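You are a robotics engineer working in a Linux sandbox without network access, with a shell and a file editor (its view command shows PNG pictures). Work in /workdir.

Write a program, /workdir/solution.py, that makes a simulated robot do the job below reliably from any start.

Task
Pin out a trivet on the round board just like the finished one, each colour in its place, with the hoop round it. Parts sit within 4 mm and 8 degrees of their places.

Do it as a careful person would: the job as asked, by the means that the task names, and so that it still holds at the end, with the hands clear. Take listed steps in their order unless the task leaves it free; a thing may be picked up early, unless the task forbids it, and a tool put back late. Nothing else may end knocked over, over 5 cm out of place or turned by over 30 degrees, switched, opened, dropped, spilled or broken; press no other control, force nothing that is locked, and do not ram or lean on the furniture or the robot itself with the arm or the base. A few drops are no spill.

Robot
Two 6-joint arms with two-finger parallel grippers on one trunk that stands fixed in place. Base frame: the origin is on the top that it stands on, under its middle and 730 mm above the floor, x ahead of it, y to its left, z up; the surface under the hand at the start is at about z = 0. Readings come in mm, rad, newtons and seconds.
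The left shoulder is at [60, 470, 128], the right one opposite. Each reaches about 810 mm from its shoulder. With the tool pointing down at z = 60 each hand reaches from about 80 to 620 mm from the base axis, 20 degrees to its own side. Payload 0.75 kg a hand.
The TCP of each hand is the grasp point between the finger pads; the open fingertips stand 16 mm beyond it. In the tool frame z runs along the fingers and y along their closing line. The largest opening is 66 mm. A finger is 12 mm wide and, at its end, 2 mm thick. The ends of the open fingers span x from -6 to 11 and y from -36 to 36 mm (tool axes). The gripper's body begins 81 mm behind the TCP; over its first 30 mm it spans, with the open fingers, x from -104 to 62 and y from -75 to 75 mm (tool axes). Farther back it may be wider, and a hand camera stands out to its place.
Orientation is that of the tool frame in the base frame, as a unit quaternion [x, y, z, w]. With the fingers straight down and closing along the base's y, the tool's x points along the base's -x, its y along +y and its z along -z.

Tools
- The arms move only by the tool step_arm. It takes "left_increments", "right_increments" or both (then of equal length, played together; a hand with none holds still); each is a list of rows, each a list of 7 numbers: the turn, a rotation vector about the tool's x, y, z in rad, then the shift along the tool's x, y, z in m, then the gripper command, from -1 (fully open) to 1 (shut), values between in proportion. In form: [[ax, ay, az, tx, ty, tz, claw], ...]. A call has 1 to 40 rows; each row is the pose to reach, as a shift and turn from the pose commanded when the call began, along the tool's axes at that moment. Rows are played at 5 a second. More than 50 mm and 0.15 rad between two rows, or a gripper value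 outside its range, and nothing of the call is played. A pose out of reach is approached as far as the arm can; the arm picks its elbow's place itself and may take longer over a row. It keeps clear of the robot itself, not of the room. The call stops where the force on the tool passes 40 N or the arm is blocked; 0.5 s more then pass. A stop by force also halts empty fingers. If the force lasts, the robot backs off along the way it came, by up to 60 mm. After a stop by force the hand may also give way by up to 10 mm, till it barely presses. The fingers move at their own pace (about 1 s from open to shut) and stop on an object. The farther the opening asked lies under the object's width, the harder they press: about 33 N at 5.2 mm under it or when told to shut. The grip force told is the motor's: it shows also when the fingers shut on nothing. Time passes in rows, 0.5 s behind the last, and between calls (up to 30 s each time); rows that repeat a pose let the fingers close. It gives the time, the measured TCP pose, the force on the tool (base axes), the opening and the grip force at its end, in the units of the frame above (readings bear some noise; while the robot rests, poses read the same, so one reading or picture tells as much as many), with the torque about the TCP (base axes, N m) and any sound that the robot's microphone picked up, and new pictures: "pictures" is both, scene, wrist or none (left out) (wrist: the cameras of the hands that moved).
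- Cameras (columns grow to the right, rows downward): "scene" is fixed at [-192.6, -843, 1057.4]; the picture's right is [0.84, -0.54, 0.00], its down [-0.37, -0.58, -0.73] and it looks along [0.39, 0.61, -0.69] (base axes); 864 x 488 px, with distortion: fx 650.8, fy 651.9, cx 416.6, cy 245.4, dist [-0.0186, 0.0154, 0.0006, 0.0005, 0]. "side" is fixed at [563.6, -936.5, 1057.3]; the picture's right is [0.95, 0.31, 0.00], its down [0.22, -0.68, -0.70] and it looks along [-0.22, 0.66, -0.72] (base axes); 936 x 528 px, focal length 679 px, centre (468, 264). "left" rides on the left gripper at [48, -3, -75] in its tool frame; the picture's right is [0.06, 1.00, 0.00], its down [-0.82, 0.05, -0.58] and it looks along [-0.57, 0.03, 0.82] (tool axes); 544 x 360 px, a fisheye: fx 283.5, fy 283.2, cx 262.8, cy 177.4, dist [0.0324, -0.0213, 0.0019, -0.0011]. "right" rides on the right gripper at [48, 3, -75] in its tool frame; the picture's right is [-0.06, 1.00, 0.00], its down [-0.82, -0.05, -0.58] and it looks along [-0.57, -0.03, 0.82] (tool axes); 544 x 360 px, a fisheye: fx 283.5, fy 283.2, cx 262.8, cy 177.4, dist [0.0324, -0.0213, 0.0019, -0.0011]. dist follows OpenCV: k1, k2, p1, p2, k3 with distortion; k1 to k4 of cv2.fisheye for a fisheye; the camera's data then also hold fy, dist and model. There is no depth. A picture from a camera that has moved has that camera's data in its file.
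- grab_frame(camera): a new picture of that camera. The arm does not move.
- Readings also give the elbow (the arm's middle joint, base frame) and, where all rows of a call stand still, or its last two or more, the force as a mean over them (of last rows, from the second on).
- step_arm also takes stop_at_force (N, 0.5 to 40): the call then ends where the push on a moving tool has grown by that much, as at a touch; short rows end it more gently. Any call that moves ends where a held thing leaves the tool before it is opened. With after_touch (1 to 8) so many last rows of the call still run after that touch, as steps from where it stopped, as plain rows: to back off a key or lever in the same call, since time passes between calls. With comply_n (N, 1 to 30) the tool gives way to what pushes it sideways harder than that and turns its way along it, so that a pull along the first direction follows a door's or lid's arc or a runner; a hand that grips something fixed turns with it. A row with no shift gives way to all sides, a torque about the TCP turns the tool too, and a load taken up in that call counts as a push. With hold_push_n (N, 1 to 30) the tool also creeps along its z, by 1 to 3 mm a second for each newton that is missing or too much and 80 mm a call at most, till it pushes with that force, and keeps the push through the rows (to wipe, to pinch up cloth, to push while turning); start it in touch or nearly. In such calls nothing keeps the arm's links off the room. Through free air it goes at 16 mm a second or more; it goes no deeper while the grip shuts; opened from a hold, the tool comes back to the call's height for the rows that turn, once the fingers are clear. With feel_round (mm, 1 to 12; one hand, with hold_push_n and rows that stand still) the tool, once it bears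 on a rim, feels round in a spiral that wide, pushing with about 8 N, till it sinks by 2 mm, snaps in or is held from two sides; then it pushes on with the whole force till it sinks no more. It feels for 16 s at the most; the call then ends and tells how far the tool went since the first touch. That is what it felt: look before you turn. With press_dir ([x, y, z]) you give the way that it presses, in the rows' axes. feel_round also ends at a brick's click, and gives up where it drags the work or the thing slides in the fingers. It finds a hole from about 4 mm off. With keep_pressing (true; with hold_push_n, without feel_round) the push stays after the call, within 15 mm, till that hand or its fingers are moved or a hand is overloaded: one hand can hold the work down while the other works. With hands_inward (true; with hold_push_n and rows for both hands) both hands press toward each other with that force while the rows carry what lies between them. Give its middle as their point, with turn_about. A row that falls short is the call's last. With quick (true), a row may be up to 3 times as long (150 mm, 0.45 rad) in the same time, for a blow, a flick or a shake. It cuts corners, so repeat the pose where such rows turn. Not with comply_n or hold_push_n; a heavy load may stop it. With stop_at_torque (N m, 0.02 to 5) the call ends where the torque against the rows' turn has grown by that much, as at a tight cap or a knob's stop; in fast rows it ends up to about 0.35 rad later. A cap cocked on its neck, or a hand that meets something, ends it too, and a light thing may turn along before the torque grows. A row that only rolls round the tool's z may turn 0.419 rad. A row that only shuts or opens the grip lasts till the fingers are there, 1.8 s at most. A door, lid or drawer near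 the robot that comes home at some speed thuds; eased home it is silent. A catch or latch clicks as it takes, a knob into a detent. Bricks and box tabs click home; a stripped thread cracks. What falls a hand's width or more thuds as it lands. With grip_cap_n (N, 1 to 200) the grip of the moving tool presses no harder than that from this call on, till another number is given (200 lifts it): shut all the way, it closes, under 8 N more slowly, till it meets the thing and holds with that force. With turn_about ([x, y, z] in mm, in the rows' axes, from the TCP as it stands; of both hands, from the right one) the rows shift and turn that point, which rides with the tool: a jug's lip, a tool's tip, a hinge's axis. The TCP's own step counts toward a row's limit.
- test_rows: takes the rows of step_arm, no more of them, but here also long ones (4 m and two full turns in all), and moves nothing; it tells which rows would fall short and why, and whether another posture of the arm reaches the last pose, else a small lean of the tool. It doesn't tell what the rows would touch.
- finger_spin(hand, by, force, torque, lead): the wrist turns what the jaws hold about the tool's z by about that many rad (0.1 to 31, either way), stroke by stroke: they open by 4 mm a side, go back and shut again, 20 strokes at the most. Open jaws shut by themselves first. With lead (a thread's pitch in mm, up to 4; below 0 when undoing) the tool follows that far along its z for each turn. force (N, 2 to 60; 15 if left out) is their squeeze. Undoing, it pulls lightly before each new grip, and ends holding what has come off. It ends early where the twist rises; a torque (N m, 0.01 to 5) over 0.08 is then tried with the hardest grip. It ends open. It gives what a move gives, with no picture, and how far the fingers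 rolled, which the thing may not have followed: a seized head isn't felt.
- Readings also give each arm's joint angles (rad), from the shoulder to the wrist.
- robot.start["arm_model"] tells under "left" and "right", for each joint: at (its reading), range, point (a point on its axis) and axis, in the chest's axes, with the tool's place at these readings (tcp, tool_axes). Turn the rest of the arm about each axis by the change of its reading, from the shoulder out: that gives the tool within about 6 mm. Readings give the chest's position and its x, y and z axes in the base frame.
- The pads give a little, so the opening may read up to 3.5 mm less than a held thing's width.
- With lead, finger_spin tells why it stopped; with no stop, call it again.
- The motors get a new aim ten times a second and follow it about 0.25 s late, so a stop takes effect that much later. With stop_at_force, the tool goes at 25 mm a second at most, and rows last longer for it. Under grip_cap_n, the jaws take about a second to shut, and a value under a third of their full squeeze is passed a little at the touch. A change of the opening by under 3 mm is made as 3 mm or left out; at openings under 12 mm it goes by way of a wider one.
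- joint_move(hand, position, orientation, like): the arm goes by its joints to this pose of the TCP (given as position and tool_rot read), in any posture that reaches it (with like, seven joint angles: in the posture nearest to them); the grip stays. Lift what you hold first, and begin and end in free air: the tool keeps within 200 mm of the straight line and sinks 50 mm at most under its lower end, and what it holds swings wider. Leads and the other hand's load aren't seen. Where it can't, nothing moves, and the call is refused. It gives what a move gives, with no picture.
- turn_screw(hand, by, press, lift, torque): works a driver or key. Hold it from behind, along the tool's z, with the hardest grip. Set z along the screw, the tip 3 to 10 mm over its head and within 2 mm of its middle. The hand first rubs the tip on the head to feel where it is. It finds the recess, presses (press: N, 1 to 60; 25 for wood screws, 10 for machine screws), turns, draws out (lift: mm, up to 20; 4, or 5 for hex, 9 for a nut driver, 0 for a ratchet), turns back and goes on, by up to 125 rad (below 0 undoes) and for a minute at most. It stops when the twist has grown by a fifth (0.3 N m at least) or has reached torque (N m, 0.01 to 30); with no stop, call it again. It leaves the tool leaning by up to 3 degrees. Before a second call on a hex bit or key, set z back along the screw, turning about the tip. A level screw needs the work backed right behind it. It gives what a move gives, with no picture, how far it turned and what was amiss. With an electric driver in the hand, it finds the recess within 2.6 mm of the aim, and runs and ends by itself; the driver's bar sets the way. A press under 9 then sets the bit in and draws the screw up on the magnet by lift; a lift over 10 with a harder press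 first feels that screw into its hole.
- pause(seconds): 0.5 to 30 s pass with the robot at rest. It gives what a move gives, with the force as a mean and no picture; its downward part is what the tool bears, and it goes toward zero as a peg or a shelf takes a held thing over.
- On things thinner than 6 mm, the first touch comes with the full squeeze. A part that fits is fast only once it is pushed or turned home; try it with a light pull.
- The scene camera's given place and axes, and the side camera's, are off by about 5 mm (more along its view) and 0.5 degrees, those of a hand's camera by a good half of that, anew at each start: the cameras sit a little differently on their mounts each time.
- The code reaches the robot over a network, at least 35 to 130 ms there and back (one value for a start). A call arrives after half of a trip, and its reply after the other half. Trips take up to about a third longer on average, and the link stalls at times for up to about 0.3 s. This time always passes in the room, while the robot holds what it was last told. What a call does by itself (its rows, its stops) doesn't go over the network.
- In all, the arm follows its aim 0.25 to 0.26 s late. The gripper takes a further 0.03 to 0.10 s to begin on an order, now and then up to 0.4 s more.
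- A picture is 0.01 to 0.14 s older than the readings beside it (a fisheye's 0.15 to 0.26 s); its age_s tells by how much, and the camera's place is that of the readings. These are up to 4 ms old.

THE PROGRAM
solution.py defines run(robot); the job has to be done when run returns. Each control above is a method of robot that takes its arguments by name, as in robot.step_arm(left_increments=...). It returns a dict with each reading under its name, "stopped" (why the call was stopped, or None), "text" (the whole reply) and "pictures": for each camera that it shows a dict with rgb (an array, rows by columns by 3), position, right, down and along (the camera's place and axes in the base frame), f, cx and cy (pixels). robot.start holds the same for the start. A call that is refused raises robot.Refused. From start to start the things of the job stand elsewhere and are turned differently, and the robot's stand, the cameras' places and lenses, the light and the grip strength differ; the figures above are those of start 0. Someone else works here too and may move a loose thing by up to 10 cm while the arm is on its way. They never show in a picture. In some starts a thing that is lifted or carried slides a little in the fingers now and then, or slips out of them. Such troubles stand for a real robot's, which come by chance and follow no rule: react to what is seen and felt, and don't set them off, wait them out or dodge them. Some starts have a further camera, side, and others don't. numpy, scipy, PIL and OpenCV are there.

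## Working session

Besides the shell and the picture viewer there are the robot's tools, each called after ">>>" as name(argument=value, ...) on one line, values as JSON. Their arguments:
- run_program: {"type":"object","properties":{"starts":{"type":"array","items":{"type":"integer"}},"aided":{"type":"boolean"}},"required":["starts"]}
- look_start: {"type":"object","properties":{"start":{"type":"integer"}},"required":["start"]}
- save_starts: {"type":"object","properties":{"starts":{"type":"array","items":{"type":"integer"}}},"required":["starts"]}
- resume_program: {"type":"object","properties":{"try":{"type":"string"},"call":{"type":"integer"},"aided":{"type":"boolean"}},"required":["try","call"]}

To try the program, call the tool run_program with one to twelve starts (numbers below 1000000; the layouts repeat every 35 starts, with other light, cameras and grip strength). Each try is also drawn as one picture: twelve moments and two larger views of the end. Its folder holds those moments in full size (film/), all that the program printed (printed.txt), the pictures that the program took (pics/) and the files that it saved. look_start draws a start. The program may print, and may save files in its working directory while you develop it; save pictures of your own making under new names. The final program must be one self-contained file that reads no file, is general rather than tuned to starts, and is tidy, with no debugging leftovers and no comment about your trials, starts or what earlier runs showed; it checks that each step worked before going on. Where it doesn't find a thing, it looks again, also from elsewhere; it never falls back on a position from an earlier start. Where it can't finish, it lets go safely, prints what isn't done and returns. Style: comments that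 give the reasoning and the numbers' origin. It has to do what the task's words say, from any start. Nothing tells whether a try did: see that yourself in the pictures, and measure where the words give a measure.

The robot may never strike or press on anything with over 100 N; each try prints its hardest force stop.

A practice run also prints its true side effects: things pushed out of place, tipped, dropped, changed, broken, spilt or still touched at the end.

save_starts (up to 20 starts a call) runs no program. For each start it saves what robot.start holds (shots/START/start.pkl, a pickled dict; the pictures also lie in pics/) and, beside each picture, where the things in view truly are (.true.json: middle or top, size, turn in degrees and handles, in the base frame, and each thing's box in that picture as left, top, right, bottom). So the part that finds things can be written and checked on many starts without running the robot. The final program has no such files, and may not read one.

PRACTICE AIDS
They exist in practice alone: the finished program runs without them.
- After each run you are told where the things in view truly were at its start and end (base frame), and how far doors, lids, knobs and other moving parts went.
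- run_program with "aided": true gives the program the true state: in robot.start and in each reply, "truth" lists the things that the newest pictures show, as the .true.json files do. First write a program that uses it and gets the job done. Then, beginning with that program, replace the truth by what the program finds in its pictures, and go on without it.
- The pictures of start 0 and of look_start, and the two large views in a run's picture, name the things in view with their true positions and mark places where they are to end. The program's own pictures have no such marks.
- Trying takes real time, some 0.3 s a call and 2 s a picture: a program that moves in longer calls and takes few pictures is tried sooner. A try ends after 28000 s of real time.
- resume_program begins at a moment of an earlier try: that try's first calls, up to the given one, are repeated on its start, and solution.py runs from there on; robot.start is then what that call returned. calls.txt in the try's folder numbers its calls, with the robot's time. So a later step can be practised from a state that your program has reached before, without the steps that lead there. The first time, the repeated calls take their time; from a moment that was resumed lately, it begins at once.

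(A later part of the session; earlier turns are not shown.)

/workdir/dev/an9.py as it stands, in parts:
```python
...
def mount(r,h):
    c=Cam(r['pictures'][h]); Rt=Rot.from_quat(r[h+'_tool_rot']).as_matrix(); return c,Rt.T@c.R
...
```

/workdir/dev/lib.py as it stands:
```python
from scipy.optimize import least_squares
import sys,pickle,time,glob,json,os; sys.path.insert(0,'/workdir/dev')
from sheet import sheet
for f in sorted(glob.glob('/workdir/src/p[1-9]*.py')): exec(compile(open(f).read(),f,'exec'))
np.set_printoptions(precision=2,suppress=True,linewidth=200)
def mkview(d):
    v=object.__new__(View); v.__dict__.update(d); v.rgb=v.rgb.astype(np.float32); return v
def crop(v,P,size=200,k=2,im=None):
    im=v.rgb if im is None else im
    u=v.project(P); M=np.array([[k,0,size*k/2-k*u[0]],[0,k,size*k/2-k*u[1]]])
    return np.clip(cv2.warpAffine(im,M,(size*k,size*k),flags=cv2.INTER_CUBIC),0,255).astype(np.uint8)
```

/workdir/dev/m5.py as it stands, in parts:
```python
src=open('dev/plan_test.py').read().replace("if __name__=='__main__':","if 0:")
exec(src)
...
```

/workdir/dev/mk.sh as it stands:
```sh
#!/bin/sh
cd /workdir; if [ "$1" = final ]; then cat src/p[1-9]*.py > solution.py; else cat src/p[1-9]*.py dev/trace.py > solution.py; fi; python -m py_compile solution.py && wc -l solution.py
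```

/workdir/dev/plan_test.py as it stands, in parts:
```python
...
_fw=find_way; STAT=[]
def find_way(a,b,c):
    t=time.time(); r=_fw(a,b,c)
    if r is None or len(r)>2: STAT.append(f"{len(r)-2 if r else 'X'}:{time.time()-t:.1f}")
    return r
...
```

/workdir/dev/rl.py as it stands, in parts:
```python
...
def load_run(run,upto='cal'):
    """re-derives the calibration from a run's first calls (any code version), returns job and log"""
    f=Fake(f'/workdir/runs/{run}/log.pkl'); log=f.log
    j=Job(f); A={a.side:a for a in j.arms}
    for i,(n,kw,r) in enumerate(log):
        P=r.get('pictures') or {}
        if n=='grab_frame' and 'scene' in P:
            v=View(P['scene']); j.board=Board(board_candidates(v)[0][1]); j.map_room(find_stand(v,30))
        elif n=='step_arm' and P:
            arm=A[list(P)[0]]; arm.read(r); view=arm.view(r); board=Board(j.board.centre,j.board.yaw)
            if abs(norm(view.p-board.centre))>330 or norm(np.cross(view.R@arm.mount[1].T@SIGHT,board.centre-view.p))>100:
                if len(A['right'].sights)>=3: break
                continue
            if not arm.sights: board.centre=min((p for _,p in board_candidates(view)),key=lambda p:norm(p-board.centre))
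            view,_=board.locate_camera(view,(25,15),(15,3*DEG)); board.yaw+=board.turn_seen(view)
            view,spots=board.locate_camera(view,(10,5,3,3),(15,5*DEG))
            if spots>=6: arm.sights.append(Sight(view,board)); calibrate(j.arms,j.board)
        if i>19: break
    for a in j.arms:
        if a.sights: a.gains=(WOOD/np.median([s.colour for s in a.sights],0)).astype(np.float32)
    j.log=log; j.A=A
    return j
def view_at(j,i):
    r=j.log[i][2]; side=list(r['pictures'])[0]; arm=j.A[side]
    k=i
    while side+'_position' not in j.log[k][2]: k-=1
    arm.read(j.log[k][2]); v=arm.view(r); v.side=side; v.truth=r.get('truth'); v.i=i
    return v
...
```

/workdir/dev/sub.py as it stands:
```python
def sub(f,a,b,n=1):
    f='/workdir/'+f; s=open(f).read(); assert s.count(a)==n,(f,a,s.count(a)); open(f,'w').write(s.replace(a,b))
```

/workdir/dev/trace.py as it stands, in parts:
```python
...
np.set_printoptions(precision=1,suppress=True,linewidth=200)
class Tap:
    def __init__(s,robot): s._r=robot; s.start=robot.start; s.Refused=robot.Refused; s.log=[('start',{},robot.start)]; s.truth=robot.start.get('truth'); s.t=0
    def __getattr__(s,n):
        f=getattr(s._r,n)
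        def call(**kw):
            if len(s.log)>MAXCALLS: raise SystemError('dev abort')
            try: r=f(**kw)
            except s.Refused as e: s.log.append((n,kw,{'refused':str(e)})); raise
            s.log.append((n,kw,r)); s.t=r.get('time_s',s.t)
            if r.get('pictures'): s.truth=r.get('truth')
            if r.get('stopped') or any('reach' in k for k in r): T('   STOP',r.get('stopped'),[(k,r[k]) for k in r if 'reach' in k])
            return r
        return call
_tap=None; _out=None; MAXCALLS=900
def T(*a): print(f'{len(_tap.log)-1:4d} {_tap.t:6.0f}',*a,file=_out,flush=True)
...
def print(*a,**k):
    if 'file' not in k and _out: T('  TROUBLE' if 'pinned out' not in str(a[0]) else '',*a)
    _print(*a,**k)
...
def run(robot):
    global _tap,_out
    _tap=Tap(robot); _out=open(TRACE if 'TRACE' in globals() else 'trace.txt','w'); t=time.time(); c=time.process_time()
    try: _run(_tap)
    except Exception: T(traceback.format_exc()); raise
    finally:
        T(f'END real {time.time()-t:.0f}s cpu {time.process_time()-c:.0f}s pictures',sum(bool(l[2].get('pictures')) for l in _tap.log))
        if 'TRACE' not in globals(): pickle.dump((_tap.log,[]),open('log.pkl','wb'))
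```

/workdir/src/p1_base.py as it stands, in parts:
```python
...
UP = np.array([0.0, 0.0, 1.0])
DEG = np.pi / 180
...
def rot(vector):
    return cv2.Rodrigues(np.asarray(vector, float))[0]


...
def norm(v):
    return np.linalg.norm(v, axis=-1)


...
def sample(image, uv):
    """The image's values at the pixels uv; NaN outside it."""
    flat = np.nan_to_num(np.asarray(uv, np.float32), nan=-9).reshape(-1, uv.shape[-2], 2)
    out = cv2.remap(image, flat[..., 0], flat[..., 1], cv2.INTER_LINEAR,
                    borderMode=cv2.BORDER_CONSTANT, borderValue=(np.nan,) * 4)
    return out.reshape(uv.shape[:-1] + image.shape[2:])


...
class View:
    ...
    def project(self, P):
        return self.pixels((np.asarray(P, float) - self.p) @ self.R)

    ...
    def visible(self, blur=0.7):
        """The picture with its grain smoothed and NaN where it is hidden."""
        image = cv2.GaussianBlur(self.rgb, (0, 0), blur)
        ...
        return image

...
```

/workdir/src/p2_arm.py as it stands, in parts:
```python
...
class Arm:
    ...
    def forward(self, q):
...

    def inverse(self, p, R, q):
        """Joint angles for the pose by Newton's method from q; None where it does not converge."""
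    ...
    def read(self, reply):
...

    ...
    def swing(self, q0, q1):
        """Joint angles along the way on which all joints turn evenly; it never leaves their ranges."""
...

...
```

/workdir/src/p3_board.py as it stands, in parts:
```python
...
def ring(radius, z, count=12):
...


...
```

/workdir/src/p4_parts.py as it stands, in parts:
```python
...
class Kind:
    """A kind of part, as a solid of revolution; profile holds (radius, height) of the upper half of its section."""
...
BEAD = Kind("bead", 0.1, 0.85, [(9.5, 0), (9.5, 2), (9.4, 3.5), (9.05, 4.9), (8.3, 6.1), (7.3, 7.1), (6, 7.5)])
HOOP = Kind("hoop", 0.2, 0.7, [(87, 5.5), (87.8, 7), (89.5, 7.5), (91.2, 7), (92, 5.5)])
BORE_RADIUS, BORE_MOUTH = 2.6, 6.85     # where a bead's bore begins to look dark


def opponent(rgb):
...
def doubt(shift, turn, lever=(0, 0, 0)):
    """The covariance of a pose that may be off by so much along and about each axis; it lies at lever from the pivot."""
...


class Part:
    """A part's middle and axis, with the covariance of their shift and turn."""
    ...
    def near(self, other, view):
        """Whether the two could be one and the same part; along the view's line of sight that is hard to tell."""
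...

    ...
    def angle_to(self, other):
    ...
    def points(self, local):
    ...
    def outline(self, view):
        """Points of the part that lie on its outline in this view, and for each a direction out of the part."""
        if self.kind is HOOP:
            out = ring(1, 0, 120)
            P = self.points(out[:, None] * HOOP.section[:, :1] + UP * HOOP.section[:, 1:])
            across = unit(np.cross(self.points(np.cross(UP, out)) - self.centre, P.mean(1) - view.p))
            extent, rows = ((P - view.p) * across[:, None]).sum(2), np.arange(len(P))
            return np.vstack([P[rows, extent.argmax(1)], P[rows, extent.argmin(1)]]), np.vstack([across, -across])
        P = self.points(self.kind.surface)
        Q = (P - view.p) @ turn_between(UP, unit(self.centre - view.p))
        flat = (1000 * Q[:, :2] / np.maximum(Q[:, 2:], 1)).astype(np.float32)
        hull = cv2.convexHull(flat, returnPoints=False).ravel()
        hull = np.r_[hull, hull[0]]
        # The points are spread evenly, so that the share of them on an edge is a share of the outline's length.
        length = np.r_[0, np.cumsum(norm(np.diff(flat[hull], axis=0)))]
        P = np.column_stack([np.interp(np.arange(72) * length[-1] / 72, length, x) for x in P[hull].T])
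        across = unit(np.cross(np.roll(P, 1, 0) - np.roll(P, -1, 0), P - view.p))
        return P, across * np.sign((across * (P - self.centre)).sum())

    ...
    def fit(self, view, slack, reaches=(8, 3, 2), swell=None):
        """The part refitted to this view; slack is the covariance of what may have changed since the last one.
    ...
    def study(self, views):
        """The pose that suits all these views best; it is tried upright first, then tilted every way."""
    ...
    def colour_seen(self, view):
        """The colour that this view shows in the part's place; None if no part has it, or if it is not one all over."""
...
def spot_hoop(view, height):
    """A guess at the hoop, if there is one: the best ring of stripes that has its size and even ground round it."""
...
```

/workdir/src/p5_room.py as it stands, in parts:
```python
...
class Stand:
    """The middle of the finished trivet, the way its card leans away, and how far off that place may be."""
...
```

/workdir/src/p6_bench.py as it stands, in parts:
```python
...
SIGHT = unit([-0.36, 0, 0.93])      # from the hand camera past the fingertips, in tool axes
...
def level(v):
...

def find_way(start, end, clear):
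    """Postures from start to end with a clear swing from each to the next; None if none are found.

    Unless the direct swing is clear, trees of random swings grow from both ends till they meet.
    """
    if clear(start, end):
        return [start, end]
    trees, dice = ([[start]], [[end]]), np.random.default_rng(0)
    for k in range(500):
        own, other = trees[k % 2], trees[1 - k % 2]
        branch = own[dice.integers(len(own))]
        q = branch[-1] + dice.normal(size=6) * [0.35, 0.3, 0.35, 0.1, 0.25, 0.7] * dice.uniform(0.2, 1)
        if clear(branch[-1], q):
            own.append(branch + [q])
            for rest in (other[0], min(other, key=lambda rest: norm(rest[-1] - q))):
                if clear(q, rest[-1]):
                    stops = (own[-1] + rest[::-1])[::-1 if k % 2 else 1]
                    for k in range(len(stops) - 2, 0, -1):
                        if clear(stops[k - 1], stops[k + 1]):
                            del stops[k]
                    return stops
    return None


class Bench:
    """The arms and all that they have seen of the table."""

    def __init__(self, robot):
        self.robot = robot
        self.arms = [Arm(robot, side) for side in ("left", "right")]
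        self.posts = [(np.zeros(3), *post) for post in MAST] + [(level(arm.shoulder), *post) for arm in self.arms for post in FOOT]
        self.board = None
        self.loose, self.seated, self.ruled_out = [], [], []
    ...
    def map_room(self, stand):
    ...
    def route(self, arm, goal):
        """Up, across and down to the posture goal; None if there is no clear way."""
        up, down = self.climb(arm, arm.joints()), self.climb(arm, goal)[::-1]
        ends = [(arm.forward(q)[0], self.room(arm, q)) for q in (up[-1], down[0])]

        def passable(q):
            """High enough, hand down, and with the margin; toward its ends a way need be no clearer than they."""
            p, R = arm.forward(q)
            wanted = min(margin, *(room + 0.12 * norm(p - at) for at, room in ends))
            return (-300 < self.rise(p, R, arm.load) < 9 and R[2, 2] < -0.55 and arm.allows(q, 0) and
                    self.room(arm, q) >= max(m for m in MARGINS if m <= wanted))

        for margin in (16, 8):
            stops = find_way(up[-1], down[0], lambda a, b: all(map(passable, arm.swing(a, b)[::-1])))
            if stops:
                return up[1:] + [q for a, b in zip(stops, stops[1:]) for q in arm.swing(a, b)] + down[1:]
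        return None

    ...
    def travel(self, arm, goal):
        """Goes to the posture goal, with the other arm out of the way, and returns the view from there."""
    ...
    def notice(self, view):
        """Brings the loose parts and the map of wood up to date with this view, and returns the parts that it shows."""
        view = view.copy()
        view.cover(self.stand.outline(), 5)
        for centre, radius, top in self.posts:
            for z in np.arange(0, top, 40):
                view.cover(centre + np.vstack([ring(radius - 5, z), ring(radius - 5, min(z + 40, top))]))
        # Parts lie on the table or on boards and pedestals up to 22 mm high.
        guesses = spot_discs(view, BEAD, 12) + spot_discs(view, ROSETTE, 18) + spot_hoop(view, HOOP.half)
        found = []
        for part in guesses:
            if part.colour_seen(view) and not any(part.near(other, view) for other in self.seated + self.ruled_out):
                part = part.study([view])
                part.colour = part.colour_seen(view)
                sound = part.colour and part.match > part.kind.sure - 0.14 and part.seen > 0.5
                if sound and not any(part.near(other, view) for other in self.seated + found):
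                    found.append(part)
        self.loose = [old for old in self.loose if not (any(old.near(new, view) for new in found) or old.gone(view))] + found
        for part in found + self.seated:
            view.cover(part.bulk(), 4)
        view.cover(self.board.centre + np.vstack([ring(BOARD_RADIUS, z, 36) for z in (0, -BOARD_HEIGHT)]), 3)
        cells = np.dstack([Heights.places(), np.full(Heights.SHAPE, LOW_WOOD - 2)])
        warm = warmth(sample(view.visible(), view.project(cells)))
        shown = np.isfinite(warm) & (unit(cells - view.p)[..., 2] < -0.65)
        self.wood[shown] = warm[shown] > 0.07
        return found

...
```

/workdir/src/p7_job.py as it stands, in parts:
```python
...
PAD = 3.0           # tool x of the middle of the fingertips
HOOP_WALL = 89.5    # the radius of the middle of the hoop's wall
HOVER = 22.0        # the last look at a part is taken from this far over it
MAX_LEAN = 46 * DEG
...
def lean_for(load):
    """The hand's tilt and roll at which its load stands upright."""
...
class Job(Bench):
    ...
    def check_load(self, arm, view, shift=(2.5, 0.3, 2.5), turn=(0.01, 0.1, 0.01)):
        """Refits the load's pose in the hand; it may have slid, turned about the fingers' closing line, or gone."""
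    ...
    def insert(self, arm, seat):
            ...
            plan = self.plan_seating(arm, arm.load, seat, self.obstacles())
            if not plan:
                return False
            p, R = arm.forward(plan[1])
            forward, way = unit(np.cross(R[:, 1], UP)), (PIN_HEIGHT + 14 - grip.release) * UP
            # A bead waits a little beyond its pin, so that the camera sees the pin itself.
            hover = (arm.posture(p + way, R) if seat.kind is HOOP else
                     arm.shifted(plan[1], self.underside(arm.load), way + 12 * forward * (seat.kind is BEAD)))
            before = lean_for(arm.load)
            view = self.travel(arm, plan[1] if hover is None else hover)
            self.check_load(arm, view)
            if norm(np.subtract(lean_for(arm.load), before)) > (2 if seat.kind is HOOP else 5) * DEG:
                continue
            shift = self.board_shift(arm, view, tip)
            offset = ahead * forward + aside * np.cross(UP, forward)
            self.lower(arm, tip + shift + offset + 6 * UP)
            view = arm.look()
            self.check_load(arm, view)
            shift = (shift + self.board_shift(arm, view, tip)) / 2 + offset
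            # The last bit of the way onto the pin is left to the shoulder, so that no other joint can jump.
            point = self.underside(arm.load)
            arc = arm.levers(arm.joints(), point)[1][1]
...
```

```bash
cd /workdir && python - <<'E'
exec(open('dev/sub.py').read())
s=open('src/p6_bench.py').read()
a=s.index("def find_way("); b=s.index("class Bench:")
s=s[:a]+'''def find_way(arm, start, end, passable):
    """Postures from start to end, all of them passable; None if there seem to be none.

    Unless the direct swing will do, trees of random short moves grow from both ends till a swing joins them.
    """
    def clear(a, b):
        return b is not None and passable(b) and all(map(passable, arm.swing(a, b)))

    stops, trees, dice = [start, end] * clear(start, end), ([[start]], [[end]]), np.random.default_rng(0)
    for k in range(600):
        if stops:
            for skipped in range(len(stops) - 2, 0, -1):
                if clear(stops[skipped - 1], stops[skipped + 1]):
                    del stops[skipped]
            return [q for a, b in zip(stops, stops[1:]) for q in arm.swing(a, b)]
        own, other = trees[k % 2], trees[1 - k % 2]
        branch = own[dice.integers(len(own))]
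        p, R = arm.forward(branch[-1])
        shift, turn = dice.normal(size=(2, 3)) * [[90, 90, 40], [0.15, 0.15, 0.6]] * dice.uniform(0.3, 1)
        q = arm.inverse(p + level(shift) + abs(shift[2]) * UP, rot(turn) @ R, branch[-1])
        if clear(branch[-1], q):
            own.append(branch + [q])
            rest = min(other, key=lambda rest: norm(rest[-1] - q))
            stops = (own[-1] + rest[::-1])[::-1 if k % 2 else 1] * clear(q, rest[-1])
    return None


'''+s[b:]
open('src/p6_bench.py','w').write(s)
sub('src/p6_bench.py','''            stops = find_way(up[-1], down[0], lambda a, b: all(map(passable, arm.swing(a, b)[::-1])))
            if stops:
                return up[1:] + [q for a, b in zip(stops, stops[1:]) for q in arm.swing(a, b)] + down[1:]
''','''            across = find_way(arm, up[-1], down[0], passable)
            if across:
                return up[1:] + across + down[1:]
''')
sub('dev/plan_test.py','''def find_way(a,b,c):
    t=time.time(); r=_fw(a,b,c)
    if r is None or len(r)>2: STAT.append(f"{len(r)-2 if r else 'X'}:{time.time()-t:.1f}")''','''def find_way(arm,a,b,c):
    t=time.time(); r=_fw(arm,a,b,c)
    if r is None or time.time()-t>.3: STAT.append(f"{len(r) if r else 'X'}/{len(arm.swing(a,b))}:{time.time()-t:.1f}")''')
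E
(python dev/plan_test.py $(seq 0 17) > /tmp/p1.txt 2>&1 &) ; python dev/plan_test.py $(seq 18 34) > /tmp/p2.txt 2>&1; sleep 15; cat /tmp/p1.txt /tmp/p2.txt | sed 's/l6 //g' | cut -c1-200
```

```text
0 280 [7, 6] 37 15 l-0 r18 r-24/155 r-0 r-0 r-0 r-0 rows 2100 11s 74/68:0.9
1 280 [7, 6] 39 15 l-0 l12 r12 r-6 r-0 r-12 r-0 rows 2350 10s 
2 280 [7, 6] 40 14 l-0 l-0 l-12 r-0 r-0 r-0 r-0 rows 1865 7s 
3 280 [7, 6] 37 15 l-0 l-0 r-0 r-0 r-0 r-0 rows 2059 8s 
4 280 [7, 6] 39 15 l-6 l-0 r12 r-0 r-0 r-0 r-0 rows 2040 8s 
5 280 [7, 6] 34 15 r6 l-0 l-0 r-0 r-0 r-0 r-0 rows 2015 6s 
6 280 [7, 6] 37 15 l-0 r12 l-18 r-0 r-0 r-0 rows 2166 10s 
7 280 [7, 6] 39 14 l-0 l-0 r-0 r-0 r-0 r-0 rows 2004 8s 
8 280 [7, 6] 42 15 l-6/-128 l-0 r12 r-0 r-0 r-0 r-0 rows 2128 9s 
9 230 [7, 8] 45 14 l-0 l-0 r6 r-0 r-0 r-0 r-0 rows 2108 10s 
10 280 [7, 6] 33 15 r6 l12 r-12 r-0 r-0 r-12 r-0 rows 2096 10s 
11 280 [7, 6] 38 15 r6 r12 r-0 r-0 r-0 r-0 rows 1956 8s 
12 280 [7, 6] 34 15 l-0 l-0 l-24 r-0 r-0 r-0 r-0 rows 2267 9s 
13 280 [7, 6] 36 15 r12 l-0 l-0 r-0 r-12 r-0 r-0 rows 2133 8s 
14 280 [7, 6] 44 15 l-12 r24 l-0 r-0 l-6 r-0 r-0 rows 2211 9s 
15 280 [7, 6] 44 15 l-0 l-0 r-0 r-0 r-0 r-0 rows 2000 7s 
16 280 [7, 6] 48 14 r6 l-18/109 r12 r-0 r-0 r-6 r-0 rows 1998 9s 
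17 330 [8, 6] 33 15 r12 l-0 l-0 FAIL(no hand can get at the green bead [250.  -85.    9.5]) r-0 FAIL(no hand can get at the green bead [250.  -85.    9.5]) r-0 rows 1914 8s 
18 330 [8, 6] 31 15 l12 r12 l18 r12 l-0 r-0 r-0 r-0 rows 2027 9s 
19 280 [7, 6] 33 15 l-0 l-24 r12 r-0 r-0 r-6 r-0 rows 2138 9s 
20 280 [7, 6] 41 15 r6 l-0 r12 l-18 r-0 r-0 r-0 rows 2007 9s 
21 280 [7, 6] 36 15 r6 l-0 l-6 r-0 r-0 r-0 r-0 rows 2001 9s 
22 280 [7, 6] 38 15 r6 l12 l-12 r-0 r-12/-121 r-0 r-0 rows 2236 10s 
23 280 [7, 6] 40 15 r6 l12 r12 r-0 r-3>[179,-371>260,-120] r-0 r-0 r-0 rows 2138 11s 
24 280 [7, 6] 33 15 r6 r18 r12 r-0 r-0 r-0 r-0 rows 1931 9s 
25 230 [7, 8] 39 14 l-0 r-0 l-12 r6 r-6 r-6 r-24 r-0 rows 2205 13s 46/24:0.4
26 280 [7, 6] 41 15 l-12/-128 l-0 l-0 l-18 r-12 r-0 r-0 rows 2179 9s 
27 280 [7, 6] 30 15 r6 l-0 r-0 r-0 r-0 r-0 rows 1999 8s 
28 280 [7, 6] 37 15 r6 l-0 l-0 r-0 r-0 r-0 r-0 rows 2091 7s 
29 280 [7, 6] 32 15 r12 l12/-106 l-0 l-12 l-0 r-0 r-0 rows 2106 9s 
30 280 [7, 6] 46 14 r-12 r18 r12 r-0 r-12 r-0 r-0! rows 2074 13s 
31 230 [7, 8] 45 14 l-0 l-0 l-0 r6 l-0 r-0 r-0 r-0 rows 2059 9s 46/23:0.4
32 230 [7, 8] 42 14 l-0 l-0 l-6 r6 r-0 r-0 r-0 r-0 rows 1961 8s 
33 330 [8, 6] 27 15 r24 r12 r-0 r-0 r-0 r-0 rows 1999 8s 
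34 280 [7, 6] 45 14 r6 l-0 r12 r-0 r-0 r-0 r-0 rows 2083 10s 
```

```bash
cd /workdir && cat dev/replay.py | head -40; cat > dev/m6.py <<'E'
exec(open('dev/rl.py').read())
for run in ('012_start0','012_start4','012_start17','012_start23'):
    j=load_run(run); seat=Part(HOOP,'striped',j.board.centre+7.5*UP); E=[];F=[]
    for i,(n,kw,r) in enumerate(j.log):
        if i<150 or not r.get('pictures') or n=='start' or 'scene' in r['pictures']: continue
        v=view_at(j,i)
        if j.A[v.side].width<60 or norm(np.cross(v.R@j.A[v.side].mount[1].T@SIGHT,j.board.centre-v.p))>90: continue
        h=[x for x in v.truth if 'hoop' in x['name'] and norm(np.array(x['centre'])-seat.centre)<15]
        p=seat.fit(v,doubt([1,1,1.5],.07),(5,3,2))
        if p.seen>.5: (F if h else E).append(round(p.match,2))
    print(run,'empty',E,'full',F)
E
python dev/m6.py | sed 's/np.float64//g; s/[()]//g'
```

```text
import pickle,numpy as np
class Done(BaseException): pass
class Fake:
    class Refused(Exception): pass
    def __init__(s,path,check=True):
        s.log,s.notes=pickle.load(open(path,'rb')); s.start=s.log[0][2]; s.i=0; s.check=check; s.off=None
    def __getattr__(s,n):
        def call(**kw):
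            s.i+=1
            if s.i>=len(s.log): raise Done('end of log')
            m,k0,r=s.log[s.i]
            if m!=n or set(k0)!=set(kw): raise Done(f'diverged at {s.i}: {n} {list(kw)} vs {m} {list(k0)}')
            for k in kw:
                if 'incr' in k and s.off is None and (len(kw[k])!=len(k0[k]) or np.abs(np.array(kw[k])-k0[k]).max()>1e-3): s.off=s.i; print('rows differ from call',s.i)
            if 'refused' in r: raise s.Refused(r['refused'])
            return r
        return call
012_start0 empty [0.44, 0.07, 0.26, 0.39, 0.22, 0.23, 0.26] full [0.51, 0.51]
012_start4 empty [0.4, 0.26, 0.41, 0.31, 0.46, 0.19] full [0.52, 0.5, 0.53, 0.54]
012_start17 empty [0.44, 0.44, 0.25, 0.33, 0.25, 0.37, 0.23] full [0.53, 0.51, 0.58]
012_start23 empty [0.45, 0.43, 0.27, 0.4, 0.28, 0.25, 0.24, 0.23, 0.27, 0.45, 0.35, 0.3, 0.35, 0.35, 0.19, 0.33, 0.26, 0.21, 0.37, 0.32, 0.31, 0.29, 0.44, 0.34, 0.37, 0.28] full [0.55, 0.56, 0.56, 0.61]
```

```bash
cd /workdir && cat > dev/m7.py <<'E'
exec(open('dev/rl.py').read())
def amp(part,v,n=None):
    light=np.log(sample(v.visible(.4),v.project(part.points(ring(89.5,4*np.sign(part.axis[2]),720)))).sum(1)+60)
    if n is None:
        x=np.nan_to_num(light-np.nanmean(light)); F=np.abs(np.fft.rfft(x)); return F[20:].argmax()+20
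    S=light.reshape(12,-1); w=np.exp(1j*n*np.arange(720)*2*np.pi/720).reshape(12,-1)
    return 2*np.abs(((S-S.mean(1,keepdims=True))*w).mean(1))
if __name__=='__main__':
  for run in ('012_start0','012_start4','012_start17','012_start23'):
    j=load_run(run); seat=Part(HOOP,'striped',j.board.centre+7.5*UP); E=[];F=[];L=[];N=[]
    for i,(n,kw,r) in enumerate(j.log):
        if i<20 or not r.get('pictures') or n=='start' or 'scene' in r['pictures']: continue
        v=view_at(j,i)
        if j.A[v.side].width<60: continue
        if i<45:
            for g in spot_hoop(v,7.5):
                p=g.study([v]); L.append((round(p.match,2),np.nanpercentile(amp(p,v,int(sys.argv[1])),25).round(2))); N.append(amp(p,v))
        if norm(np.cross(v.R@j.A[v.side].mount[1].T@SIGHT,j.board.centre-v.p))>90 or i<150: continue
        h=[x for x in v.truth if 'hoop' in x['name'] and norm(np.array(x['centre'])-seat.centre)<15]
        p=seat.fit(v,doubt([1,1,1.5],.07),(5,3,2))
        if p.seen>.5: (F if h else E).append(np.nanpercentile(amp(p,v,int(sys.argv[1])),25).round(2))
        if h: N.append(amp(p,v))
    print(run,N,'\n empty',max(E),'full',F,'\n loose',L)
E
python dev/m7.py 56 | sed 's/np.float64//g; s/np.int64//g; s/np.float32//g; s/[()]//g'
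```

```text
012_start0 [51, 22, 23, 53, 52, 52, 54, 54, 54, 53, 25, 40, 27, 24, 54, 54] 
 empty 0.02 full [0.46, 0.47] 
 loose [0.88, 0.19, 0.31, 0.02, 0.37, 0.02, 0.91, 0.34, 0.87, 0.09, 0.93, 0.28, 0.9, 0.19, 0.89, 0.41, 0.89, 0.44, 0.89, 0.3, 0.5, 0.01, 0.51, 0.05, 0.41, 0.06, 0.35, 0.03]
012_start4 [33, 26, 55, 54, 54, 54, 54, 54, 54, 53, 52, 20, 24, 54, 54, 54, 54] 
 empty 0.02 full [0.49, 0.39, 0.47, 0.48] 
 loose [0.44, 0.05, 0.38, 0.03, 0.82, 0.48, 0.87, 0.28, 0.89, 0.4, 0.87, 0.47, 0.86, 0.52, 0.88, 0.58, 0.88, 0.5, 0.88, 0.44, 0.9, 0.03, 0.33, 0.04, 0.24, 0.02]
012_start17 [54, 54, 35, 54, 52, 53, 53, 54, 53, 53, 25, 21, 27, 27, 54, 54, 54] 
 empty 0.02 full [0.45, 0.44, 0.48] 
 loose [0.88, 0.32, 0.88, 0.32, 0.36, 0.04, 0.89, 0.46, 0.91, 0.23, 0.89, 0.27, 0.89, 0.38, 0.88, 0.48, 0.88, 0.41, 0.9, 0.38, 0.46, 0.01, 0.47, 0.03, 0.37, 0.02, 0.13, 0.03]
012_start23 [53, 54, 53, 52, 53, 54, 54, 54, 53, 22, 50, 26, 23, 54, 54, 54, 55] 
 empty 0.02 full [0.52, 0.51, 0.48, 0.47] 
 loose [0.7, 0.38, 0.87, 0.46, 0.9, 0.47, 0.91, 0.21, 0.93, 0.42, 0.88, 0.32, 0.89, 0.52, 0.91, 0.56, 0.88, 0.48, 0.45, 0.02, 0.5, 0.04, 0.46, 0.03, 0.12, 0.04]
```

```bash
cd /workdir && python - <<'E'
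exec(open('dev/sub.py').read())
sub('src/p4_parts.py','HOOP = Kind("hoop", 0.2, 0.7,','HOOP = Kind("hoop", 0.2, 0.62,')
sub('src/p4_parts.py','''BORE_RADIUS, BORE_MOUTH = 2.6, 6.85     # where a bead's bore begins to look dark
''','''BORE_RADIUS, BORE_MOUTH = 2.6, 6.85     # where a bead's bore begins to look dark
HOOP_WALL, HOOP_STRIPES = 89.5, 54      # the radius of the middle of the hoop's wall, and its light stripes
''')
sub('src/p7_job.py',"HOOP_WALL = 89.5    # the radius of the middle of the hoop's wall\n","")
sub('src/p4_parts.py','''        if self.kind is HOOP:
            return "striped"
''','''        if self.kind is HOOP:
            # In step with the stripes, the logarithm of the lightness swings by 0.3 to 0.5; on other things by 0.05.
            wall = self.points(ring(HOOP_WALL, 4 * np.sign(self.axis @ facing), 720))
            light = np.log(sample(view.visible(0.4), view.project(wall)).sum(1) + 60).reshape(12, -1)
            wave = np.exp(2j * np.pi * HOOP_STRIPES * np.arange(60) / 720)
            swing = 2 * np.abs(((light - light.mean(1, keepdims=True)) * wave).mean(1))
            return "striped" if (swing > 0.12).sum() > max(2, np.isfinite(swing).sum() / 2) else None
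''')
sub('src/p6_bench.py','''            if part.colour_seen(view) and not any(part.near(other, view) for other in self.seated + self.ruled_out):
''','''            likely = part.kind is HOOP or part.colour_seen(view)
            if likely and not any(part.near(other, view) for other in self.seated + self.ruled_out):
''')
sub('src/p7_job.py','''            before = lean_for(arm.load)
            view = self.travel(arm, plan[1] if hover is None else hover)
            self.check_load(arm, view)
            if norm(np.subtract(lean_for(arm.load), before)) > (2 if seat.kind is HOOP else 5) * DEG:
                continue
''','''            planned, leeway = arm.load, (2 if seat.kind is HOOP else 5) * DEG
            view = self.travel(arm, plan[1] if hover is None else hover)
            self.check_load(arm, view)
            if arm.load.angle_to(planned) > leeway:
                continue
''')
sub('src/p7_job.py','''            self.check_load(arm, view)
            shift = (shift +''','''            self.check_load(arm, view)
            if arm.load.angle_to(planned) > 1.5 * leeway:
                continue
            shift = (shift +''')
sub('dev/trace.py',"s.log=[('start',{},robot.start)];","s.log=Log(); s.log.append(('start',{},robot.start));")
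sub('dev/trace.py',"class Tap:","""class Log:
    def __init__(s): s.n=s.pics=0; s.f=open('log.pkl','wb') if 'TRACE' not in globals() else None
    def __len__(s): return s.n
    def append(s,e):
        s.n+=1; s.pics+=bool(e[2].get('pictures'))
        if s.f: pickle.dump(e,s.f); s.f.flush()
class Tap:""")
sub('dev/trace.py',"sum(bool(l[2].get('pictures')) for l in _tap.log))\n        if 'TRACE' not in globals(): pickle.dump((_tap.log,[]),open('log.pkl','wb'))","_tap.log.pics)")
sub('dev/replay.py',"s.log,s.notes=pickle.load(open(path,'rb'));","s.log=read_log(path);")
sub('dev/replay.py',"class Fake:","""def read_log(path):
    f=open(path,'rb'); e=pickle.load(f)
    if len(e)==2: return e[0]
    log=[e]
    while True:
        try: log.append(pickle.load(f))
        except (EOFError,pickle.UnpicklingError): return log
class Fake:""")
E
cat dev/k6.sh | head -40; df -h /workdir | tail -1; du -sh runs
```

```text
cd /workdir; rm -f pics/k6??.png; (python dev/k6.py a 010_start20:3 > /tmp/a.txt &  python dev/k6.py b 008_start109:1 008_start17:1 008_start7:1 010_start0:1 > /tmp/b.txt; wait); cat /tmp/a.txt /tmp/b.txt | grep -v 'rosette.*True';  python -c "
import cv2,glob,numpy as np
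a=[cv2.imread(f) for f in sorted(glob.glob('pics/k6??.png'))]; cv2.imwrite('pics/k6m.png',cv2.resize(np.vstack(a),None,fx=.8,fy=.8,interpolation=cv2.INTER_AREA))"
/dev/vda        252G  4.1G   78G   5% /
2.1G	runs
```

```bash
cd /workdir && cat > dev/m8.py <<'E'
# notice over all free-hand views of runs: misses and false finds; inspect of tilted bead
exec(open('dev/rl.py').read())
for run in sys.argv[1:]:
    j=load_run(run); j.map_room(Stand(j.stand.middle,j.stand.yaw,8)); false=[]; found=collections.Counter(); n=0; weak=[]
    for i in range(24,42):
        r=j.log[i][2]
        if not r.get('pictures'): continue
        v=view_at(j,i); j.loose=[]; n+=1
        for p in j.notice(v):
            t=[x for x in v.truth if p.kind.name in x['name'] and p.colour in x['name'] and norm(np.array(x['centre'])-p.centre)<30]
            if t: found[(t[0]['name'],*map(int,t[0]['centre'][:2]))]+=1; weak+=[f'{p} {p.match:.2f}']*int(p.kind is BEAD and p.match<.8)
            else: false.append(f'{i} {p} {p.centre.round()} {p.match:.2f}')
    print(run,n,'distinct',len(found),list(found.values()),'false',false,'weak',weak)
j=load_run('012_start23'); V=[view_at(j,i) for i in (272,273)]; p=Part(BEAD,'cream',[186.9,-367.6,13.6]).study(V); print(p.axis,p.match)
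E
(python dev/m8.py 012_start0 012_start4 > /tmp/a.txt &); python dev/m8.py 012_start17 012_start23; sleep 3; cat /tmp/a.txt; dev/mk.sh
```

```text
012_start17 16 distinct 14 [5, 5, 1, 3, 5, 5, 6, 5, 3, 4, 3, 5, 3, 1] false [] weak ['green bead 0.79', 'green bead 0.75', 'green bead 0.72']
012_start23 16 distinct 13 [2, 1, 2, 6, 3, 4, 6, 3, 3, 4, 7, 2, 2] false [] weak ['green bead 0.71']
[-0.61 -0.45  0.66] 0.9141995796442353
012_start0 16 distinct 14 [6, 5, 4, 3, 5, 2, 3, 5, 3, 3, 5, 4, 2, 1] false [] weak []
012_start4 16 distinct 14 [5, 3, 4, 3, 6, 4, 2, 6, 3, 3, 5, 4, 2, 1] false [] weak ['cream bead 0.80']
[-0.61 -0.45  0.66] 0.9141995796442353
1945 solution.py
```

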